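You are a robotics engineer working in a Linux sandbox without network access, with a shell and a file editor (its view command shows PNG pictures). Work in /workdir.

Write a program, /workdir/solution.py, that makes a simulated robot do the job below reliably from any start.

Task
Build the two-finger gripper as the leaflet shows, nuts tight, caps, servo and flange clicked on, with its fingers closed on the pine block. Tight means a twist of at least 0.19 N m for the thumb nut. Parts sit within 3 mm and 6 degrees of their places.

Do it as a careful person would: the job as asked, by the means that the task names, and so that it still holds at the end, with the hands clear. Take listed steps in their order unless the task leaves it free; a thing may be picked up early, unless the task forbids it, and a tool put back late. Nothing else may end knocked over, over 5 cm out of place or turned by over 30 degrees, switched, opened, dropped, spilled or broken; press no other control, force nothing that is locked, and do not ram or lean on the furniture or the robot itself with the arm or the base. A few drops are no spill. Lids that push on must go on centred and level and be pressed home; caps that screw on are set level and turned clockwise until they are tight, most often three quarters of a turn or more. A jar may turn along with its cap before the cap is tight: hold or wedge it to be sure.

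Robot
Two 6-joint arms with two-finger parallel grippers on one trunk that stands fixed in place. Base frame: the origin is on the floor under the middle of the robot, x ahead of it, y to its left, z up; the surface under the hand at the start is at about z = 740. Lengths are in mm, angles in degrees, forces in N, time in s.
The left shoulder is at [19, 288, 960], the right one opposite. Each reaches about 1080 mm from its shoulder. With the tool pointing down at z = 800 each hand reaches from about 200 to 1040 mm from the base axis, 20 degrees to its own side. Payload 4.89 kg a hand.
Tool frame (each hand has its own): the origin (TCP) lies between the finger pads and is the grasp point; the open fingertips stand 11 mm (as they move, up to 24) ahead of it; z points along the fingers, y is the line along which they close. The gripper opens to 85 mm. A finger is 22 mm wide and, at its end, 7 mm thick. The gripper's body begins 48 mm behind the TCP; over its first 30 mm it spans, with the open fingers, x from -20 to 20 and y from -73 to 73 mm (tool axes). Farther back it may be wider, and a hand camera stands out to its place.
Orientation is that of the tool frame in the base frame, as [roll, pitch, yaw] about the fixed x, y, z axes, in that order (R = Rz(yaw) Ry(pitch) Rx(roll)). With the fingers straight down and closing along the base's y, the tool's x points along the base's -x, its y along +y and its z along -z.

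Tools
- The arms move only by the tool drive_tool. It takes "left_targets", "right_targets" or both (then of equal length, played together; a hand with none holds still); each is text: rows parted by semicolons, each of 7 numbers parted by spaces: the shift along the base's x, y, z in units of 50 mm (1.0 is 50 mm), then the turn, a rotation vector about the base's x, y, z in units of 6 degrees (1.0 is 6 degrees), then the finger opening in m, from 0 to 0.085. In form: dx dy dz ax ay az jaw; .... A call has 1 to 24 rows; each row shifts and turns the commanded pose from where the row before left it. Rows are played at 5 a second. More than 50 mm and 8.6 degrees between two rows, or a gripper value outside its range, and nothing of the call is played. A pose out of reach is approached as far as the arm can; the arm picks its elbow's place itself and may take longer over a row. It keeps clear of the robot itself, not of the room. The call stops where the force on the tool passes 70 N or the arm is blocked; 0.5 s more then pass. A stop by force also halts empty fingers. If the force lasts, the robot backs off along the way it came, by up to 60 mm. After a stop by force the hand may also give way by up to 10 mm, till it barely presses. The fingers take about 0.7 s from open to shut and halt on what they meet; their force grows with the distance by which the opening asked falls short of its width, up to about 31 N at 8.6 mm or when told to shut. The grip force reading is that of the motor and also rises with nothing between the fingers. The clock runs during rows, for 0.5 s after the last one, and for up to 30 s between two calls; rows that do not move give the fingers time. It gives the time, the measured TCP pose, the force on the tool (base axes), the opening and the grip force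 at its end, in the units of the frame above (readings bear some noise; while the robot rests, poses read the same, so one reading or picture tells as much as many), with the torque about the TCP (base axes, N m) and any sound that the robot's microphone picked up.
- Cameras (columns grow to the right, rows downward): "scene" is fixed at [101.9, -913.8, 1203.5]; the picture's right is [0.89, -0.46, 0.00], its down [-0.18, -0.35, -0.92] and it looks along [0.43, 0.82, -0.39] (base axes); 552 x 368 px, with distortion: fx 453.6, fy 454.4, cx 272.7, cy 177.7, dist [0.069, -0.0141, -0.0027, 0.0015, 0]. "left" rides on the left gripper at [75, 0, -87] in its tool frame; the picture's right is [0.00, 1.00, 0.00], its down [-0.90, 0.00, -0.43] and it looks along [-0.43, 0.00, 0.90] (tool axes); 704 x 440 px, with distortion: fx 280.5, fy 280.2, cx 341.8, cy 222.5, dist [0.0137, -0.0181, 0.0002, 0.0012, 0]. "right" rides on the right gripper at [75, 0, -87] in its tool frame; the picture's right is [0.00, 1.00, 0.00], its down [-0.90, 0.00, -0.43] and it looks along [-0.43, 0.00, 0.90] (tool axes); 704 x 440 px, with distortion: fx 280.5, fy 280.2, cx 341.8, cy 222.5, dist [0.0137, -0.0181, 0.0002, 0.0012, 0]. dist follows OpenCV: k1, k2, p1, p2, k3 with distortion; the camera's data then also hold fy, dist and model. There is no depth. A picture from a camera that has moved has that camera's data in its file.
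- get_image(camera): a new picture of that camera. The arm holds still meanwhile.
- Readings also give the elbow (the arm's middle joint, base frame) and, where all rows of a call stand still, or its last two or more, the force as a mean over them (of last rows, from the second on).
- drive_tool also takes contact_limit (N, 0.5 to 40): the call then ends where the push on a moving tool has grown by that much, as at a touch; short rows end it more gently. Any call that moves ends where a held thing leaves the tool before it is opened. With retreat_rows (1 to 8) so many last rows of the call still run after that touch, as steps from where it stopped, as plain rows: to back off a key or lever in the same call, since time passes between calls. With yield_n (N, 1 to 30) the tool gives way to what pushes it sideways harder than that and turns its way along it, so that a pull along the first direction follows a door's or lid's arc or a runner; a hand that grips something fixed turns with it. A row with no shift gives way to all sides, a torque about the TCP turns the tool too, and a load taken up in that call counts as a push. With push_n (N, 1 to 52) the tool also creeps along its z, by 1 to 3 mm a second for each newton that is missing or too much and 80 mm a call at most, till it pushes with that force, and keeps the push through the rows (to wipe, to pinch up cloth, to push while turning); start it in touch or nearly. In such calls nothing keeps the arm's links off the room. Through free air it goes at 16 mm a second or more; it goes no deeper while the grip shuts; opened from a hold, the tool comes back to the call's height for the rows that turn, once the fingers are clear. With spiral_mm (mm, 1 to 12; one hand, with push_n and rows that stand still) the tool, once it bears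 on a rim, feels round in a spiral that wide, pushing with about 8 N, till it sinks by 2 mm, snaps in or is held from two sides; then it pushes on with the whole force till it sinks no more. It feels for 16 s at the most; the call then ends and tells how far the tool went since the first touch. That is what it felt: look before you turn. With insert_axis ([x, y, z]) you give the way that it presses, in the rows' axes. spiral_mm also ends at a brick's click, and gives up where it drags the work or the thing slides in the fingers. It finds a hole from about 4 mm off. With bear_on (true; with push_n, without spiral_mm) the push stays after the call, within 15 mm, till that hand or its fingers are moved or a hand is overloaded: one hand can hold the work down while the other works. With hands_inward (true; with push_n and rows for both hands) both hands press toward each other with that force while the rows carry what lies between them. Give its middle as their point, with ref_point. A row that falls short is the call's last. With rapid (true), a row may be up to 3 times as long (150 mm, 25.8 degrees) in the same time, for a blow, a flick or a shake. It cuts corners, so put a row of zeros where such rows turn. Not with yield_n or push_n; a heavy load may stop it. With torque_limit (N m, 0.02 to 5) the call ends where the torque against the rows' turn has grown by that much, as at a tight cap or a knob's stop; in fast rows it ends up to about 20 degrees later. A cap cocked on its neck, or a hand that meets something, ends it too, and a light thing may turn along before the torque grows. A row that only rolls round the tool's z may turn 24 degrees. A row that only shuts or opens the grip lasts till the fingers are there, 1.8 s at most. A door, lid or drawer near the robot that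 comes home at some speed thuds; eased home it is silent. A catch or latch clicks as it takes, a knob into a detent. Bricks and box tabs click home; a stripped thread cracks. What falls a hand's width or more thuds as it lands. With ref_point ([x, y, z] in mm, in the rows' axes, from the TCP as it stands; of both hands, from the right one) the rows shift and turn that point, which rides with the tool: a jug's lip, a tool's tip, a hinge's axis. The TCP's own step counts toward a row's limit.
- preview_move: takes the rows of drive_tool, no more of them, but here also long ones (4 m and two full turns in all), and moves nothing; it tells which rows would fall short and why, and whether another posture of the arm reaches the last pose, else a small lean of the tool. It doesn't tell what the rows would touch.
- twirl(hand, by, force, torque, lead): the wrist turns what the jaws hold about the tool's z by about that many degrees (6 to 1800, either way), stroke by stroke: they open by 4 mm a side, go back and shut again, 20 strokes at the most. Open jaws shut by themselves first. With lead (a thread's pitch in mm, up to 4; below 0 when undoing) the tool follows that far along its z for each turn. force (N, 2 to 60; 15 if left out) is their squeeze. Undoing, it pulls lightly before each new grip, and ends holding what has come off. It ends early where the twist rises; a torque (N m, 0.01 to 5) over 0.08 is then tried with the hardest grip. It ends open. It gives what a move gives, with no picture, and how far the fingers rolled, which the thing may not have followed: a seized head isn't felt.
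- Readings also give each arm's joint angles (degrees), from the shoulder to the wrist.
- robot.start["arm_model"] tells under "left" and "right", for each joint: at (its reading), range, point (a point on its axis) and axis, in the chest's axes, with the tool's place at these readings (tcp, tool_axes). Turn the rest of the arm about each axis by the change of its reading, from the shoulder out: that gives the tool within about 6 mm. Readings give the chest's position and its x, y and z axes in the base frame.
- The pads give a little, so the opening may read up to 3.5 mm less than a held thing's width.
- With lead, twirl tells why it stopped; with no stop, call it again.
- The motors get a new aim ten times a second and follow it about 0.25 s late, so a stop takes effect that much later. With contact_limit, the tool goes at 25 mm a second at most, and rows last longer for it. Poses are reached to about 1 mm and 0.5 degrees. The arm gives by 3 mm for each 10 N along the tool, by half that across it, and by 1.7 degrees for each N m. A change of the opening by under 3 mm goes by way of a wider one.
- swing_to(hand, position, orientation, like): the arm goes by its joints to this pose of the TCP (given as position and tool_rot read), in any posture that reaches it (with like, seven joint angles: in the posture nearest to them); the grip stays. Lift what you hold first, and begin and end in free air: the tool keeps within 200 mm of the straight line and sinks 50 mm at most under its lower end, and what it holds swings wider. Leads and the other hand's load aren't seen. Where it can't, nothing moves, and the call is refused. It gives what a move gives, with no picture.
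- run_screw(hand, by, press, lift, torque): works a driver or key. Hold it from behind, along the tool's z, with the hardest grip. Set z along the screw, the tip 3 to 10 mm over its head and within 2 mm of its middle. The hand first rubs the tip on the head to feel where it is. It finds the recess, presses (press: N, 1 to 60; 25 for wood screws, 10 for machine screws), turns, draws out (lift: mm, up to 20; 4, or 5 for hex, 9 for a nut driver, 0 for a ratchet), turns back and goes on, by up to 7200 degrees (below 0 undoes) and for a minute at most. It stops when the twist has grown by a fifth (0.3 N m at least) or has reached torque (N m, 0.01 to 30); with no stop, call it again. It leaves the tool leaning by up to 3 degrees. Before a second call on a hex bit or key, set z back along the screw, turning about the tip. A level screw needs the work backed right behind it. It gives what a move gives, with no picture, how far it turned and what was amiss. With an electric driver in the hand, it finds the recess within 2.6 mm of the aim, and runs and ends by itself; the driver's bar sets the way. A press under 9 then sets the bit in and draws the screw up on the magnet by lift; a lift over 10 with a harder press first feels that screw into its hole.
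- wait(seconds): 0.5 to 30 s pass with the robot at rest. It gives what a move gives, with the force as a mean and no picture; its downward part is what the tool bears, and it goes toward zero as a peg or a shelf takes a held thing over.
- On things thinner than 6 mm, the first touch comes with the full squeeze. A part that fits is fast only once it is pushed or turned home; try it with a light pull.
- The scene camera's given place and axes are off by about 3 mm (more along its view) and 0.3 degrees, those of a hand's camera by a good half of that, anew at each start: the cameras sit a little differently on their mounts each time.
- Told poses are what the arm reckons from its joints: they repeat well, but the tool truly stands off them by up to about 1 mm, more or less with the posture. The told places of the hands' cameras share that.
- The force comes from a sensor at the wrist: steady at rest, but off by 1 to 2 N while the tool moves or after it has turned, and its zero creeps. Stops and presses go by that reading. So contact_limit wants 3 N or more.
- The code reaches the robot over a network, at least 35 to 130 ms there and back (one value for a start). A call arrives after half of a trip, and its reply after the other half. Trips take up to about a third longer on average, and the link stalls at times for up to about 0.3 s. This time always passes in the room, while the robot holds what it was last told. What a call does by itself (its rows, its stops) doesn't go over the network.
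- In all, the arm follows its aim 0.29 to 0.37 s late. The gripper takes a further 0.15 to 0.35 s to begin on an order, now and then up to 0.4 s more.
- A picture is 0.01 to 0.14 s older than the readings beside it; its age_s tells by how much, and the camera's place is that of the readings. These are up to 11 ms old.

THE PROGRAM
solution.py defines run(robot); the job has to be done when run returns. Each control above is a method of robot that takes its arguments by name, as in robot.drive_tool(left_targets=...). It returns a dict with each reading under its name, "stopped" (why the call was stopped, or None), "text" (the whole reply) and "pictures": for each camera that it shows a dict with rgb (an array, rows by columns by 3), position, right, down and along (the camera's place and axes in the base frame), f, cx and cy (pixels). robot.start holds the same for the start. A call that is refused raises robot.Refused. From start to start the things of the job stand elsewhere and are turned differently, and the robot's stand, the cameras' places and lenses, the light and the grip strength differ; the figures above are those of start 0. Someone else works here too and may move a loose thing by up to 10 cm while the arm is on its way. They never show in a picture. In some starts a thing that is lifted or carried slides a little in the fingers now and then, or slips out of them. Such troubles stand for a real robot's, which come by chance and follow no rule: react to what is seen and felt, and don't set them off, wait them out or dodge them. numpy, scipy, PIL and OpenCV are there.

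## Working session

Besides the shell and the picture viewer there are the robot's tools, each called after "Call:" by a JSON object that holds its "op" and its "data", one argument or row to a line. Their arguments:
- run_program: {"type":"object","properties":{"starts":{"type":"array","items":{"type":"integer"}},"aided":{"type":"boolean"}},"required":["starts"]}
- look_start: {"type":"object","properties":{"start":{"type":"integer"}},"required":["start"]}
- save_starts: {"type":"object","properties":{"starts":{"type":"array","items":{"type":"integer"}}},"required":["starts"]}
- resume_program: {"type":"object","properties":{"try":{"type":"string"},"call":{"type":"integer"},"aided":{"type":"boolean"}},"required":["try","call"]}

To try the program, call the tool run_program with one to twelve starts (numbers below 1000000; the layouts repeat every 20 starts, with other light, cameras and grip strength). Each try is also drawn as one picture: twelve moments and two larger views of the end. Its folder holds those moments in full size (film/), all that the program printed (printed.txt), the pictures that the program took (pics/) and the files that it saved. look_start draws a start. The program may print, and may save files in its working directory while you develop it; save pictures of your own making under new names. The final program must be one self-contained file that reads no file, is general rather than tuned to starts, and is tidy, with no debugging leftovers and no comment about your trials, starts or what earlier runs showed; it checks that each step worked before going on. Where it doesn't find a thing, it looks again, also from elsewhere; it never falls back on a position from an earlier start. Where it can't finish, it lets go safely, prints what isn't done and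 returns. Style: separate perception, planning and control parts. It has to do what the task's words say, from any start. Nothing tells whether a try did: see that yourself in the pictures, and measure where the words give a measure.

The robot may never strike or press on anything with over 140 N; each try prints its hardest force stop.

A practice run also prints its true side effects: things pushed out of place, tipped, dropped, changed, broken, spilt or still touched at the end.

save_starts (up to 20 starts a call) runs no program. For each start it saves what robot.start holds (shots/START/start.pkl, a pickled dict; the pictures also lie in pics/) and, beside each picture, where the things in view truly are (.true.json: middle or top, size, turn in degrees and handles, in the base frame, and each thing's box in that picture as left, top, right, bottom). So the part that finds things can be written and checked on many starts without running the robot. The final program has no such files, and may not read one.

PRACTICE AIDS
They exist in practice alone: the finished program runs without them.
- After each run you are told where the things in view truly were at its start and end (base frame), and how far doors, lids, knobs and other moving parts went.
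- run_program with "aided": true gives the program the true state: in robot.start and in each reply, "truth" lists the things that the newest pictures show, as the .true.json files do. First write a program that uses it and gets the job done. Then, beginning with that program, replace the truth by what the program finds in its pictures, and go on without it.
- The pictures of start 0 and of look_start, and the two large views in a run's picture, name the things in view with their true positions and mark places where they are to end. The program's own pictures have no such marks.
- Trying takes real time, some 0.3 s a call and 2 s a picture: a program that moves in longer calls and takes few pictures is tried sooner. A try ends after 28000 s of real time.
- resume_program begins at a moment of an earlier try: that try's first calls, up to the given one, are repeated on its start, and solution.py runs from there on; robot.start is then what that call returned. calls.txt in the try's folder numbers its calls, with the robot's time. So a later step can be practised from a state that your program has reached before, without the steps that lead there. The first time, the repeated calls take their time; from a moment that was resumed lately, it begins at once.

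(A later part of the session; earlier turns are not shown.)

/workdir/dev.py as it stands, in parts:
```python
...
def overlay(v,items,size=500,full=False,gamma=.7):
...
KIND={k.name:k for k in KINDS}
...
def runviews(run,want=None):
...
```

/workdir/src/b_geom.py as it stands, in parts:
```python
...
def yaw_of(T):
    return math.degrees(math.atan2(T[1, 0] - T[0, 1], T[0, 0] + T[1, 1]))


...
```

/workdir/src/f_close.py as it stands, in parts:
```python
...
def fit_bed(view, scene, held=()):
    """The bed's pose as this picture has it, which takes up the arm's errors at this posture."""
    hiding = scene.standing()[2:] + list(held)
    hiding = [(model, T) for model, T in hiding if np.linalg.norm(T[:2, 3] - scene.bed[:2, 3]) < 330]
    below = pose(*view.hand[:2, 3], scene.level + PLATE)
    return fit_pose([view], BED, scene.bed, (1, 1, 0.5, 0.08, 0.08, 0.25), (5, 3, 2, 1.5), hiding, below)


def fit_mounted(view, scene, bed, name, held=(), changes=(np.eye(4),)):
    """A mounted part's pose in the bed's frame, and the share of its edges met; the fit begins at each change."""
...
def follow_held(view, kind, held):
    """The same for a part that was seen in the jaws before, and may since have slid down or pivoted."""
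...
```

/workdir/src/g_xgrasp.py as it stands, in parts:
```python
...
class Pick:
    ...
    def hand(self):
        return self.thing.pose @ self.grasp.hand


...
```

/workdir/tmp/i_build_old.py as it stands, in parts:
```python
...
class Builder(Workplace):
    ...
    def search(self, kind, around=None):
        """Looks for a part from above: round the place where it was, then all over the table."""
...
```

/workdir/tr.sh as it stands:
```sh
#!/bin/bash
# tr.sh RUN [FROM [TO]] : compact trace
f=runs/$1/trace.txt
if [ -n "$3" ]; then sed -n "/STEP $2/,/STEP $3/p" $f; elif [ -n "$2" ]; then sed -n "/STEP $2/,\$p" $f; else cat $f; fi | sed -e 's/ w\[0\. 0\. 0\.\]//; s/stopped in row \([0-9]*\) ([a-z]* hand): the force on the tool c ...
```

```bash
cd /workdir; W=170 ./tr.sh 020_start22 "blue pad" "pine" | grep -vE "^ bed|LOOK|settled| n1 " | awk '/TROUBLE 486/{skip=1} /TROUBLE 572/{skip=0} !skip' | grep -vE "j85|hunt" | cut -c1-150 | head -60; cat src/g_plan.py
```

```text
STEP blue pad call 454 real 1529 cpu 81
 pick right [394.96 -94.56 750.82] yaw 155 tilt 0 cost 2.7 gap 6 pinch [0. 0. 6.] 0 
 pick right [394.78 -94.43 750.82] yaw 155 tilt 0 cost 1.0 gap 6 pinch [0. 0. 6.] 0 
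 457 t1128.6 r n4 d[ -0.18 0.13 -25. ] w[0. 0. 0.01] j31.8 -> [393.8 -93.8 798.7] y155.4 F [0.1, -1.0, 0.4] o 32.0 0.1 
 459 t1131.4 r n6 d[ 0. 0. -29.47] j31.8 {'cl': 5.0} -> [394.3 -94.2 769.4] y155.4 F [0.2, -0.2, 0.0] o 32.0 0.1 
 460 t1133.1 r n3 d[0. 0. 0.] j7.8 -> [394.3 -94.2 769.4] y155.4 F [-0.1, 0.1, 0.5] o 20.0 31.4 
 held [ 0.62 0.14 -0.05 -0.02 -0.2 -0.03] 0.53
 462 t1134.5 r n2 d[ 0. 0. 14.] j7.8 {'cl': 14} -> [394.2 -94.4 783.1] y155.4 F [0.0, -0.4, -1.3] o 20.0 30.6 
 463 t1138.8 r n16 d[246.2 -56.33 63.78] w[ -0.19 -0.19 -64.33] j7.8 -> [ 640.5 -150.4 846.3] y91.1 F [-0.4, 0.9, -1.3] o 20.0 31.1 
 464 t1140.1 r n3 d[ 0. 0. -12.] j7.8 {'cl': 12} -> [ 640.7 -150.2 835.1] y91.1 F [-0.2, -0.4, 0.3] o 20.0 30.4 
 held [-0.02 -0.1 -0.2 -0.03 0.24 0.05] 0.73
 followed [-0.02 -0.1 -0.2 -0.03 0.24 0.05] 0.73
 mounted blue finger [44.07 59.52 26.3 ] 1.09 was [42.92 60.12 26.3 ] 0.36 0.57
 goal [ 642.66 -152.43 806.24] 91.10 tilt 0.08
 468 t1143.6 r n15 d[ 0. 0. -28.45] j7.8 {'cl': 7} -> [ 643. -152.5 827. ] y91.1 F [-0.1, -0.2, 1.1] o 20.0 30.8 STOP r4 
 469 t1145.5 r n18 d[ 0. 0. -26.76] j7.8 {'cl': 15} -> [ 643.3 -152.7 826.9] y91.2 F [0.4, -0.2, 0.8] o 20.0 30.6 STOP r6 
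 470 t1146.6 r n2 d[-1.57 0.51 9.36] w[-0.39 0. 0.4 ] j7.8 {'cl': 12} -> [ 641.3 -151.3 835.9] y91.2 F [0.5, -0.2, -0.6] o 20.0 30.6 
 held [ 0.12 0. -0.14 -0.01 0.15 -0.01] 0.74
 followed [ 0.12 0. -0.14 -0.01 0.15 -0.01] 0.74
 mounted blue finger [44.4 58.82 26.3 ] 1.42 was [44.07 59.52 26.3 ] 1.09 0.53
 goal [ 642.49 -153.41 806.34] 91.44 tilt 0.17
 478 t1154.0 r n15 d[ 0. 0. -29.16] j7.8 {'cl': 7} -> [ 642.5 -153.5 826.8] y91.7 F [-0.1, 0.2, 0.7] o 20.0 30.7 STOP r6 
 479 t1155.9 r n18 d[ 0. 0. -26.46] j7.8 {'cl': 15} -> [ 642.4 -153.5 826.8] y91.3 F [0.3, 0.3, 0.2] o 20.0 30.8 STOP r6 
 481 t1158.5 r n5 d[ 0.09 0.09 21.54] w[-0.21 0.16 0.52] j7.8 {'cl': 20} -> [ 640.8 -152. 848.2] y91.8 F [-0.2, 0.3, -0.9] o 20.0 30.9 
TROUBLE 481 the blue pad doesn't go home
 rest (array([ 630. , -330. , 738.82]), 0)
 482 t1163.2 r n12 d[ -12.56 -176.84 -64.55] w[ 0.04 -0.05 -31.46] j7.8 -> [ 628.3 -329.5 783.4] y60.6 F [-0.2, 1.4, -0.3] o 20.0 31.1 
 483 t1165.3 r n6 d[ 0. 0. -16.] j7.8 {'cl': 4} -> [ 628. -329.5 769.2] y60.6 F [-0.4, -0.2, 0.5] o 20.0 30.9 STOP r6 
 486 t1169.0 r n2 d[-0.02 -0.1 30. ] j26.0 -> [ 626.3 -328.8 799.1] y60.6 F [-0.2, -0.5, -0.2] o 26.0 0.0 
TROUBLE 572 the finger pad was put down
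 573 t1346.0 r n2 d[ 0. 0. 69.19] j26.0 -> [ 599.6 -330.6 868.3] y59.6 F [-0.2, -0.3, -0.4] o 26.0 0.1 
 swing red gear link 6 -42.1 -> -42.0
 swing blue gear link 5 38.3 -> 38.3
 pick right [ 599.41 -330.82 750.82] yaw 60 tilt 0 cost 3.2 gap 6 pinch [0. 0. 6.] 0 
 pick right [ 599.3 -330.57 750.82] yaw 60 tilt 0 cost 1.0 gap 6 pinch [0. 0. 6.] 0 
 588 t1394.6 r n4 d[ -0.11 0.25 -25. ] w[0. 0. 0.11] j31.8 -> [ 598.6 -330.2 799.1] y59.3 F [-0.1, -0.4, 0.9] o 31.6 0.0 
 590 t1397.4 r n6 d[ 0. 0. -29.87] j31.8 {'cl': 5.0} -> [ 598.9 -330.5 769.1] y59.8 F [0.2, -0.2, 0.1] o 31.6 0.1 
 591 t1399.3 r n3 d[0. 0. 0.] j7.8 -> [ 598.9 -330.5 769.1] y59.8 F [0.2, -0.4, 0.0] o 20.0 30.4 
 held [ 0.71 0.02 -0.05 0.02 -0. -0.16] 0.62
 593 t1400.7 r n2 d[ 0. 0. 14.] j7.8 {'cl': 14} -> [ 598.8 -330.7 783.4] y59.8 F [-0.2, 0.6, -0.9] o 20.0 30.7 
 594 t1404.2 r n13 d[ 39.34 178.54 63.89] w[-0.19 0.36 30.24] j7.8 -> [ 638.8 -151.8 846.4] y90.1 F [0.1, -0.6, -0.2] o 20.0 30.5 
 595 t1405.5 r n3 d[ 0. 0. -12.] j7.8 {'cl': 12} -> [ 639. -152. 834.9] y90.1 F [0.1, -0.1, 0.4] o 20.0 31.0 
 held [-0.12 0.01 -0.15 -0. -0.1 -0.02] 0.71
 followed [-0.12 0.01 -0.15 -0. -0.1 -0.02] 0.71
 mounted blue finger [43.15 57.44 26.3 ] 0.27 was [43.17 57.89 26.3 ] 0.24 0.63
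 goal [ 639.15 -152.22 806.02] 90.50 tilt 0.38
 599 t1411.6 r n15 d[ 0. 0. -28.28] j7.8 {'cl': 7} -> [ 639. -151.7 805. ] y90.6 F [-0.6, -0.2, 0.9] o 20.0 31.0 STOP r15 
 601 t1414.4 r n2 d[-0.11 0.31 30. ] j26.0 -> [ 638.7 -151.7 834.8] y90.5 F [-0.3, 0.2, -1.2] o 26.0 0.1 
 mounted blue pad [141.8 44.14 36.3 ] -179.68 was [141.82 44. 36.3 ] -179.73 0.77
STEP pine block call 603 real 1941 cpu 136
# ======================================================================================
# Planning: the leaflet's steps
# ======================================================================================

SIDES = (("red", -1), ("blue", 1))


class Step:
    """One part to mount.

    seat(mounted) is its pose on the bed, which may follow the parts named in rests_on; lead_in is
    how far above its seat it can first touch; finish is "drop", "click" or "screw".
    """

    def __init__(self, name, kind, seat, lead_in, finish="drop", rests_on=()):
        self.name, self.kind, self.seat = name, kind, seat
        self.lead_in, self.finish, self.rests_on = lead_in, finish, rests_on

    def is_seated(self, T, mounted):
        bores = self.kind.model.bores
        return tilt_of(T) < 4 and np.linalg.norm(carry(T, bores) - carry(self.seat(mounted), bores), axis=1).max() < 2.2


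def pinion_seat(mounted):
    """The pinion turned so that a gap of it faces the blue gear's nearest tooth."""
    toward = math.degrees(math.atan2(PINION_PIN[1] - GEAR_PIN[1], PINION_PIN[0] - GEAR_PIN[0]))
    past = wrap(BLUE_TOOTH + yaw_of(mounted["blue gear link"].pose) - toward, GEAR_PITCH)
    return pose(*PINION_PIN, PLATE, toward + 180 + PINION_PITCH / 2 - past * PINION_PITCH / GEAR_PITCH)


def finger_seat(colour, side):
    def seat(mounted):
        a, b = (carry(mounted[f"{colour} {link} link"].pose, (LINK_LENGTH, 0, 0)) for link in ("gear", "plain"))
        yaw = math.degrees(math.atan2(b[1] - a[1], b[0] - a[0]) - math.atan2(-side * 12, 37))
        return pose(*(a + b)[:2] / 2, LINK_TOP, yaw) @ pose(-18.5, side * 6)
    return seat


def leaflet_steps():
    def fixed(*where):
        return lambda mounted: pose(*where)

    def turned_as(name, x, y, sense=1):
        return lambda mounted: pose(x, y, PLATE, sense * yaw_of(mounted[name].pose))

    def on_finger(name, x, y):
        return lambda mounted: mounted[name].pose @ pose(x, y, FINGER_TOP - LINK_TOP)

    steps = [Step("red gear link", RED_GEAR, fixed(GEAR_PIN[0], -GEAR_PIN[1], PLATE, -OPEN_ANGLE), 10),
             Step("blue gear link", BLUE_GEAR, turned_as("red gear link", *GEAR_PIN, -1), 10,
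                  rests_on=["red gear link"])]
    steps += [Step(f"{colour} plain link", LINK, turned_as(f"{colour} gear link", LINK_PIN[0], side * LINK_PIN[1]), 10)
              for colour, side in SIDES]
    steps += [Step("drive pinion", PINION, pinion_seat, 10, rests_on=["blue gear link"]),
              Step("gear cover", COVER, fixed(0, 0, SHOULDER), 16.4)]
    steps += [Step(f"{which} thumb nut", NUT, fixed(x, 0, COVER_TOP), 8.4, "screw")
              for which, x in zip(("rear", "front"), STUDS)]
    steps += [Step("flange", FLANGE, fixed(FLANGE_PINS[0], 0, PLATE), 14.3, "click"),
              Step("servo", SERVO, fixed(*PINION_PIN, COVER_TOP), 6.8, "click")]
    steps += [Step(f"{colour} finger", kind, finger_seat(colour, side), 18.5,
                   rests_on=[f"{colour} gear link", f"{colour} plain link"])
              for (colour, side), kind in zip(SIDES, (RED_FINGER, BLUE_FINGER))]
    steps += [Step(f"{which} {colour} cap", CAP, on_finger(f"{colour} finger", x, -side * y), 8.5, "click",
                   [f"{colour} finger"])
              for colour, side in SIDES for which, x, y in (("rear", 0, 0), ("front", 37, 12))]
    steps += [Step(f"{colour} pad", PAD, on_finger(f"{colour} finger", BLADE[0], -side * BLADE[1]), 22,
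                   rests_on=[f"{colour} finger"]) for colour, side in SIDES]
    return steps + [Step("pine block", BLOCK, fixed(POCKET, 0, 10), 16.7)]


def swung(mounted, links, yaw):
    """The mounted parts as they stand when these links are at a yaw."""
    moved = dict(mounted)
    for name in links:
        moved[name] = Thing(mounted[name].kind, pose(*mounted[name].pose[:3, 3], yaw))
    for step in leaflet_steps():
        if step.name in carried_by(mounted, links):
            moved[step.name] = Thing(step.kind, step.seat(moved))
    return moved


def carried_by(mounted, links):
    """The finger on these links, and its caps and pad, as far as they are mounted."""
    colour = links[0].split()[0]
    return [name for name in mounted if colour in name.split() and "link" not in name]


def swinging_links(mounted, colour):
    """The mounted links of one side, in groups that swing as one."""
    links = [name for name in (f"{colour} gear link", f"{colour} plain link") if name in mounted]
    return [links] if f"{colour} finger" in mounted else [[name] for name in links]


def link_out_of_line(mounted, slack):
    """A link that has been knocked round, and the yaw that it should have; None if there is none."""
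    for colour, side in SIDES:
        for name, *_ in swinging_links(mounted, colour):
            yaw, limit = side * OPEN_ANGLE, 4
            if "plain" in name:
                yaw, limit = yaw_of(mounted[f"{colour} gear link"].pose), 1.4
            if abs(yaw_of(mounted[name].pose) - yaw) > limit + slack:
                return name, yaw
    return None


def pad_gap(mounted, colour):
    """How far a pad stands off the block."""
    middle = (inverse(mounted["pine block"].pose) @ mounted[f"{colour} pad"].pose)[:3, 3]
    return abs(middle[1]) - BLOCK.model.high[1] - PAD.model.high[1]


def cap_push(mounted, colour, side):
    """The points, in the bed's frame, through which the rear cap's outer side is pushed to shut a finger."""
    angles = np.linspace(side * yaw_of(mounted[f"{colour} gear link"].pose) + 9, SHUT_ANGLE - 0.5, 12)
    return [(GEAR_PIN[0] + x, side * (GEAR_PIN[1] + y + CAP.model.high[1]), FINGER_TOP + 3)
            for x, y in LINK_LENGTH * np.column_stack([np.cos(np.radians(angles)), np.sin(np.radians(angles))])]


def pad_push(mounted, colour, side):
    """The points through which a pad's outer face is pushed to lay it against the block."""
    x, y = mounted[f"{colour} pad"].pose[:2, 3]
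    gap = pad_gap(mounted, colour)
    return [(x, y + side * (PAD.model.high[1] + off), FINGER_TOP + 3) for off in np.linspace(7, -gap - 0.6, 10)]
```

```bash
cd /workdir; export OMP_NUM_THREADS=1; cat t17.py; W=330 ./tr.sh 020_start31 | grep -A1 "^ 431 " | cut -c150-330; W=170 ./tr.sh 020_start31 "front blue cap" "red pad" | grep -E "pick|TROUBLE|reach" | cut -c1-150; W=200 ./tr.sh 020_start36 | grep -A4 "^ 346 "| cut -c1-150; grep -h "^ *34[013] " runs/020_start36/trace.txt | cut -c130-420; W=170 ./tr.sh 020_start37 "servo" | grep -m1 -B22 "TROUBLE" | grep -v "^ bed\|settled" | cut -c1-150;  W=170 ./tr.sh 020_start22 "blue pad" | grep "LOOK.*line_up" | cut -c1-20
```

```text
from dev import *
# t17.py RUN:k ... : held overlays
ims=[]
for a in sys.argv[1:]:
    run,ks=a.split(':'); ks=[int(k) for k in ks.split(',')]; V=runviews(run)
    for k in ks:
        v=V[k]; L=v.load
        ims.append(overlay(v,[(KIND[L['kind']].model,v.hand@L['held'],[])],size=350))
while len(ims)%4: ims.append(ims[0]*0)
Image.fromarray(np.vstack([np.hstack(ims[k:k+4]) for k in range(0,len(ims),4)])).save('tmp/a.png')
of reach, approached as far as the arm can: row 8 (row 8: the arm would meet the other arm; short by 13.0 mm and 1.0 degrees)
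ch, approached as far as the arm can: row 2 (row 2: the arm would meet the other arm; short by 37.0 mm and 3.0 degrees)
 pick left [ 285.38 -266. 746.87] yaw 15 tilt 0 cost 23.9 gap 6 pinch [0. 0. 3.] 15 
 431 t1089.5 l n11 d[-268.14 -163.89 -36.18] w[ -0.27 0.28 -30.03] j85.0 -> [ 316.9 -245.9 822.8] y18.4 F [-0.5, 0.1, -1.2] o 85.3 0.0 left hand out o
 432 t1090.5 l n4 d[-31.66 -19.07 -1.37] w[ 0.16 0.15 -3.4 ] j85.0 -> [ 317.7 -245.7 823. ] y18.5 F [-0.3, 0.1, -0.9] o 85.3 0.0 left hand out of reac
TROUBLE 432 the left hand didn't get where it was sent
 pick left [ 285.38 -266. 746.87] yaw -60 tilt 0 cost 26.7 gap 6 pinch [0. 0. 3.] -60 
 pick left [ 285.89 -266.23 746.87] yaw -60 tilt 0 cost 22.2 gap 6 pinch [0. 0. 3.] -60 
 346 LOOK 71 ['line_up', 'h', 'mount', 'do']
 held [ 2. -0.02 0.17 0. 0.1 0. ] 0.41
 followed [ 0. -0.16 2.98 0.01 10.31 0. ] 0.73
TROUBLE 346 the pivot cap has shifted in the jaws
 rest (array([450. , 60. , 739.32]), 0)
5] M [-0.03, -0.11, -0.01] o 16.0 21.8 STOP stopped in row 5 (left hand): the force on the tool changed by as much as was asked; 
1.5] M [0.2, -0.01, -0.01] o 15.5 21.9 STOP stopped in row 10 (left hand): the force on the tool changed by as much as was asked; 
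.0] M [-0.15, 0.01, 0.02] o 16.0 22.0 STOP stops so far: 1, the hardest at 70 N | stopped in row 9 (left hand): the force on the tool passed its limit at 70 N (the readings are from after the stop); the commanded pose is now the measured one
STEP servo call 278 real 1042 cpu 59
 pick left [359.68 187.53 760.57] yaw -88 tilt 0 cost 4.2 gap 6 pinch [ 9.5 0. 14. ] 0 
 279 t814.1 r n23 d[ -84.38 -773.58 200.79] w[ 0.07 -0.1 -133.95] j85.0 -> [ 459.5 -619. 1040.9] y-43.2 F [-5.0, -6.7, 12.1] o 85.0 0.0 
 280 t819.2 l n22 d[-100.11 -432.67 -206.51] w[ 0. 0. -132.2] j85.0 -> [358.8 185.4 831.6] y-88.2 F [1.0, 1.4, -0.1] o 85.0 0.0 
 281 LOOK 66 ['look_from', 'approach', 'do', 'build']
 pick left [360.25 187.3 760.57] yaw -88 tilt 0 cost 0.9 gap 6 pinch [ 9.5 0. 14. ] 0 
 282 t822.1 l n4 d[ 0.56 -0.23 -15. ] w[0. 0. 0.57] j34.9 -> [359.8 184.9 816.6] y-87.7 F [1.0, 0.6, 0.5] o 35.7 0.0 
 283 t823.0 l n1 d[1.26 1.38 0. ] w[ 0.17 -0.23 0.03] j34.9 -> [361.3 186.2 816.7] y-87.7 F [0.3, 0.4, -0.3] o 35.7 0.0 
 284 t825.2 l n8 d[ 0. 0. -39.] j34.9 {'cl': 5.0} -> [361.2 186.2 778. ] y-87.7 F [0.4, 0.6, 0.5] o 35.7 0.1 
 285 t826.9 l n3 d[0. 0. 0.] j10.9 -> [361.2 186.2 778.1] y-87.7 F [0.6, 0.7, 0.6] o 22.8 43.0 
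 286 LOOK 67 ['take', 'do', 'build', 'stepwise']
 held [ 0.01 -0.15 -0.22 0.04 0.28 0.04] 0.64
 287 t828.2 l n2 d[ 0. 0. 14.] j10.9 {'cl': 14} -> [360.9 186.3 791.4] y-87.7 F [-0.5, -0.6, -1.7] o 22.8 43.9 
 288 t832.5 l n15 d[ 194.94 -120.97 47.61] w[-0.34 0.27 -2.56] j10.9 -> [556.5 65.3 839.3] y-90.1 F [-0.9, -0.7, -1.8] o 22.8 43.7 
 289 t833.9 l n3 d[ 0. 0. -12.] j10.9 {'cl': 12} -> [556.3 65.1 833. ] y-90.1 F [0.0, 0.7, 2.1] o 22.8 43.5 STOP r3 
 290 LOOK 68 ['line_up', 'h', 'mount', 'do']
 held [ 0.48 0.3 0.03 -0.01 -0.01 -0.08] 0.16
 followed [ 0.7 0.11 -7.61 -0.01 -15.75 -0.03] 0.40
TROUBLE 290 the servo has shifted in the jaws
 465 LOOK 99 ['line_
 471 LOOK 100 ['line
 510 LOOK 109 ['line
 519 LOOK 110 ['line
 555 LOOK 119 ['line
 564 LOOK 120 ['line
 596 LOOK 129 ['line
 614 LOOK 133 ['line
```

```bash
cd /workdir; cat > t24.py <<'E'
# insertion summary: heights over the goal after each push, * = snap heard
import re,glob,sys
pat=sys.argv[2] if len(sys.argv)>2 else ''
for f in sorted(glob.glob(f'/workdir/runs/{sys.argv[1]}*/trace.txt')):
    out=[];step='';g=None
    for l in open(f):
        if l.startswith('STEP'):
            step=l[5:].split(' call')[0]; g=None
            if re.search(pat,step): out.append('| '+''.join(w[0] for w in step.split()))
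        if not re.search(pat,step): continue
        if l.startswith(' goal'): g=float(re.search(r'([\d.]+)\s*\]',l)[1]); out.append('>')
        if l.startswith('TROUBLE'): out.append('TR'); g=None
        m=re.search(r"limit': (7|15|28)\} -> \[\s*(\S+)\s+(\S+)\s+([\d.]+)\s*\] y",l)
        if m and g: out.append(f"{float(m[4])-g:.1f}{'*' if 'snap' in l else ''}{'' if 'STOP' in l else 'n'}"); grip=re.search(r' o \S+ (\S+)',l)[1]
    print(f[-12:-10],grip,' '.join(out))
E
python t24.py 020 "cap|flange|servo"; python t24.py 020 "link|pinion|cover|finger|pad|block"
```

```text
22 30.3 | f TR > 11.6 0.6*n | s > 4.3 -0.3*n | rrc > 5.9 -0.0* | frc > 0.0* | rbc > 0.5* | fbc > 5.9 0.4*
29 30.3 
30 30.3 
31 40.4 | f > 0.3* | s > 2.9 -0.8* | rrc > -0.2* | frc > 5.4 -0.4*n | rbc > -0.1*n | fbc TR > -0.5*
32 28.1 | f > 0.6* | s > 3.8 -1.0*n | rrc > -0.1* | frc > 5.7 0.1* | rbc > 0.2* | fbc > -0.0*
33 24.6 | f > 12.0 0.4*n | s > 3.1 -1.3*n | rrc > 0.1* | frc > 0.2* | rbc > -0.3* | fbc > -0.7*
34 24.6 
35 36.9 | f > 11.4 0.2*n | s > 3.6 -0.7* | rrc > 0.2* | frc > -2.0*n | rbc > 0.1* | fbc > 7.0 0.2*
36 21.9 | f > 0.5* | s > 4.3 -1.0*n | rrc > 0.3* | frc > 7.6 1.1 -2.5 TR TR > -0.2* | rbc > 0.0* | fbc > 0.0*
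37 44.0 | f > 11.4 0.5*n | s TR TR > -0.7* | rrc > 0.1* | frc > 0.2* | rbc > 0.1* | fbc > 0.3*
38 39.9 | f > 0.5* | s > -0.7* | rrc > 0.3* | frc > 5.7 0.3* | rbc > -0.2* | fbc > -0.0*
39 28.7 | f TR > 0.2* | s > 2.7 -1.0*n | rrc > 0.0* | frc > -0.1* | rbc > -0.3* | fbc > 0.2*
22 30.7 | rgl > -0.5 | bgl > 6.4 -0.7n | rpl > -0.1 | bpl > -0.0 | dp > -0.7n | gc > -0.8 | rf > -0.9n | bf > -0.3n | rp > 19.1 18.5 > 18.9 -1.2n | bp > 20.8 20.7 > 20.5 20.5 TR TR > 19.5 19.3 > 19.1 18.6 TR TR > 19.5 19.3 > 19.5 19.3 TR TR > -1.0 | pb > -0.4
29 38.8 | rgl > -0.4n | bgl > -0.2 | rpl > 0.1 | bpl > 1.0 | dp > -0.7 | gc > -0.4
30 43.8 | rgl > -0.7 | bgl > 0.0 | rpl > -0.4 | bpl > 1.2 | dp > -0.3 | gc > -0.7
31 40.3 | rgl TR > -0.6 | bgl TR > -0.1 | rpl > -0.3 | bpl TR > -0.5 | dp > 0.0 | gc > -0.4 | rf > -0.3 | bf > -0.7 | rp > 19.6 -0.3 | bp > -0.4 | pb > -0.0
32 27.8 | rgl > -0.5 | bgl > 0.1 | rpl > -0.2 | bpl > 0.1 | dp > -0.8 | gc > -0.6 | rf > 7.4 -0.4n | bf > -0.3 | rp > 0.1 | bp > 19.3 19.1 > 19.1 -0.6n | pb > -0.0
33 24.9 | rgl > -0.5 | bgl > -0.3 | rpl > 0.8 | bpl > -0.5 | dp > -0.3 | gc > -0.6 | rf > -0.9 | bf > -0.8 | rp > -0.1 | bp > -0.7 | pb > -0.6n
34 38.0 | rgl TR > -0.3 | bgl > 0.3 | rpl > -0.5 | bpl > 0.8 | dp > -0.3 | gc > -0.7
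35 36.1 | rgl TR > -0.1 | bgl > -0.3 | rpl > 0.2 | bpl > -0.0 | dp > -0.1 | gc TR TR > -0.9n | rf > -0.5 | bf > 0.1 | rp TR TR > 0.0 | bp > 0.2 | pb > -0.6
36 21.8 | rgl > -0.7 | bgl > -0.5n | rpl > 0.2 | bpl > 0.7 | dp > -0.1 | gc > -0.8 | rf > -0.2 | bf > -0.2 | rp > 19.7 19.5 > -0.5 | bp > -0.6n | pb > -0.4n
37 44.0 | rgl > -0.0 | bgl > 0.2 | rpl > 1.0 | bpl TR > -1.1 | dp > -0.5 | gc > -0.3 | rf > 0.1 | bf > -0.3 | rp > 0.0 | bp > -0.2 | pb > -0.4
38 40.0 | rgl > -0.7 | bgl > -0.6 | rpl > 1.1 | bpl > 0.0 | dp > -0.6 | gc > -0.4 | rf TR > -0.3 | bf > -0.1 | rp > -0.0 | bp > 19.4 -0.4n | pb > -0.7n
39 29.1 | rgl > -0.1 | bgl > -0.4n | rpl > 0.9 | bpl > -0.0 | dp > -0.2 | gc > -1.2 | rf > -0.3 | bf > -0.5 | rp > 19.6 18.8 > 19.4 -1.2n | bp > 19.1 -0.5n | pb > -0.7
```

```bash
cd /workdir; export OMP_NUM_THREADS=1; cat > t25.py <<'E'
# t25.py RUN name k... : overlay of a mounted part and the held part in line_up views, zoomed on the held part
from dev import *
import itertools
run,name=sys.argv[1:3]; ks=[int(k) for k in sys.argv[3:]]; c=itertools.count(); V=runviews(run,lambda p:next(c) in ks); ims=[]
for k in ks:
    v=V[k]; S=v.scene; L=v.load; kind=KIND[L['kind']]; held=follow_held(v,kind,L['held'])[0]; H=[(kind.model,v.hand@held)]
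    bed=fit_bed(v,S,H)[0]; T,s=fit_mounted(v,S,bed,name,H); print(k,T[:3,3],round(yaw_of(T),2),round(s,2))
    o=[(t.kind.model,bed@t.pose) for n,t in S.mounted.items() if n!=name]+H
    ims.append(overlay(v,[(S.mounted[name].kind.model,bed@T,o),(kind.model,v.hand@held,[])],size=660,gamma=.55))
while len(ims)%2: ims.append(ims[0]*0)
Image.fromarray(np.vstack([np.hstack(ims[k:k+2]) for k in range(0,len(ims),2)])).save('tmp/a.png')
E
python t25.py 020_start22 "blue finger" 99 100 119 129; W=170 ./tr.sh 020_start22 "blue finger" "pine" | grep -E "STEP|mounted blue|swing blue" | cut -c1-100
```

```text
99 [44.07 59.52 26.3 ] 1.09 0.57
100 [44.4  58.82 26.3 ] 1.42 0.53
119 [43.08 57.97 26.3 ] -0.23 0.7
129 [43.15 57.44 26.3 ] 0.27 0.63
STEP blue finger call 324 real 1230 cpu 70
 mounted blue gear link [-0.04 23.83 16.3 ] 40.93 was [-0.04 23.84 16.3 ] 42.05 0.53
 mounted blue plain link [37.07 11.96 16.3 ] 40.78 was [37.08 11.98 16.3 ] 41.45 0.58
 mounted blue finger [42.05 59.87 26.3 ] 0.72 was [41.6 59.84 26.3 ] 0.12 0.80
STEP rear red cap call 344 real 1283 cpu 72
STEP front red cap call 365 real 1340 cpu 75
STEP rear blue cap call 383 real 1376 cpu 76
 mounted blue finger [41.81 60.11 26.3 ] 0.11 was [42.05 59.87 26.3 ] 0.72 0.79
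STEP front blue cap call 403 real 1419 cpu 78
 mounted blue finger [42.92 60.12 26.3 ] 0.36 was [41.81 60.11 26.3 ] 0.11 0.70
STEP red pad call 422 real 1461 cpu 79
STEP blue pad call 454 real 1529 cpu 81
 mounted blue finger [44.07 59.52 26.3 ] 1.09 was [42.92 60.12 26.3 ] 0.36 0.57
 mounted blue finger [44.4 58.82 26.3 ] 1.42 was [44.07 59.52 26.3 ] 1.09 0.53
 swing blue gear link 5 40.9 -> 41.1
 mounted blue finger [41.24 60.36 26.3 ] -0.28 was [41.41 60.01 26.3 ] 0.24 0.69
 mounted blue finger [42.06 59.83 26.3 ] -0.69 was [41.24 60.36 26.3 ] -0.28 0.64
 swing blue gear link 5 41.1 -> 38.3
 mounted blue finger [43.08 57.97 26.3 ] -0.23 was [43.17 57.88 26.3 ] 0.24 0.70
 mounted blue finger [43.3 57.78 26.3 ] 0.00 was [43.08 57.97 26.3 ] -0.23 0.65
 swing blue gear link 5 38.3 -> 38.3
 mounted blue finger [43.15 57.44 26.3 ] 0.27 was [43.17 57.89 26.3 ] 0.24 0.63
 mounted blue pad [141.8 44.14 36.3 ] -179.68 was [141.82 44. 36.3 ] -179.73 0.77
STEP pine block call 603 real 1941 cpu 136
```

View /workdir/tmp/a.png

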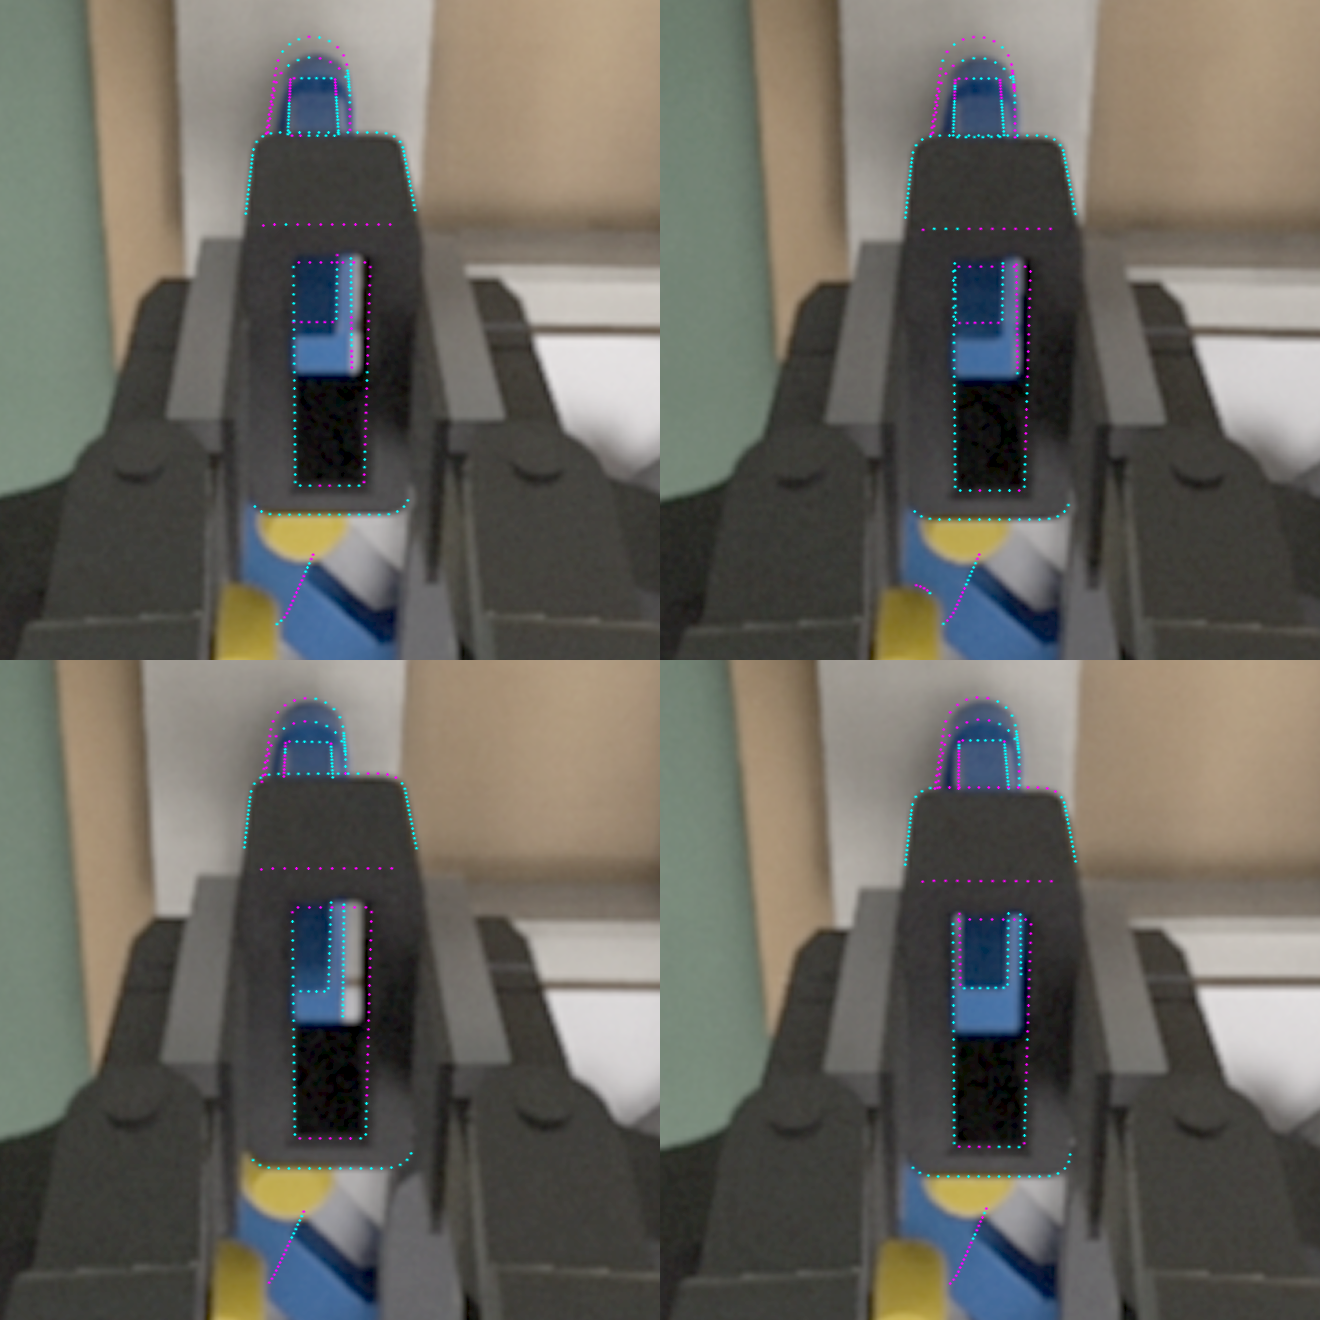

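```bash
cd /workdir && ls && wc -l src/*.py
```

```text
dev.py
devlib.py
ed.py
exp1.py
exp2.py
exp3.py
fitdev.py
make.py
mot.txt
pics
runs
shapes_dev.py
shots
solution.py
src
start0
t1.py
t10.py
t11.py
t12.py
t13.py
t14.py
t15.py
t16.py
t17.py
t18.py
t19.py
t2.py
t20.py
t21.py
t22.py
t23.py
t24.py
t25.py
t3.py
t4.py
t5.py
t6.py
t7.py
t8.py
t9.py
tiles.py
tmp
tr.sh
    14 src/a_head.py
   254 src/b_geom.py
   183 src/c_kit.py
   204 src/d_view.py
   276 src/e_find.py
    75 src/f_close.py
   188 src/f_lost.py
   123 src/g_plan.py
   159 src/g_ways.py
   200 src/g_xgrasp.py
   203 src/h_arm.py
   128 src/i_work.py
   130 src/j_handle.py
   262 src/k_build.py
   109 src/z_dev.py
  2508 total
```

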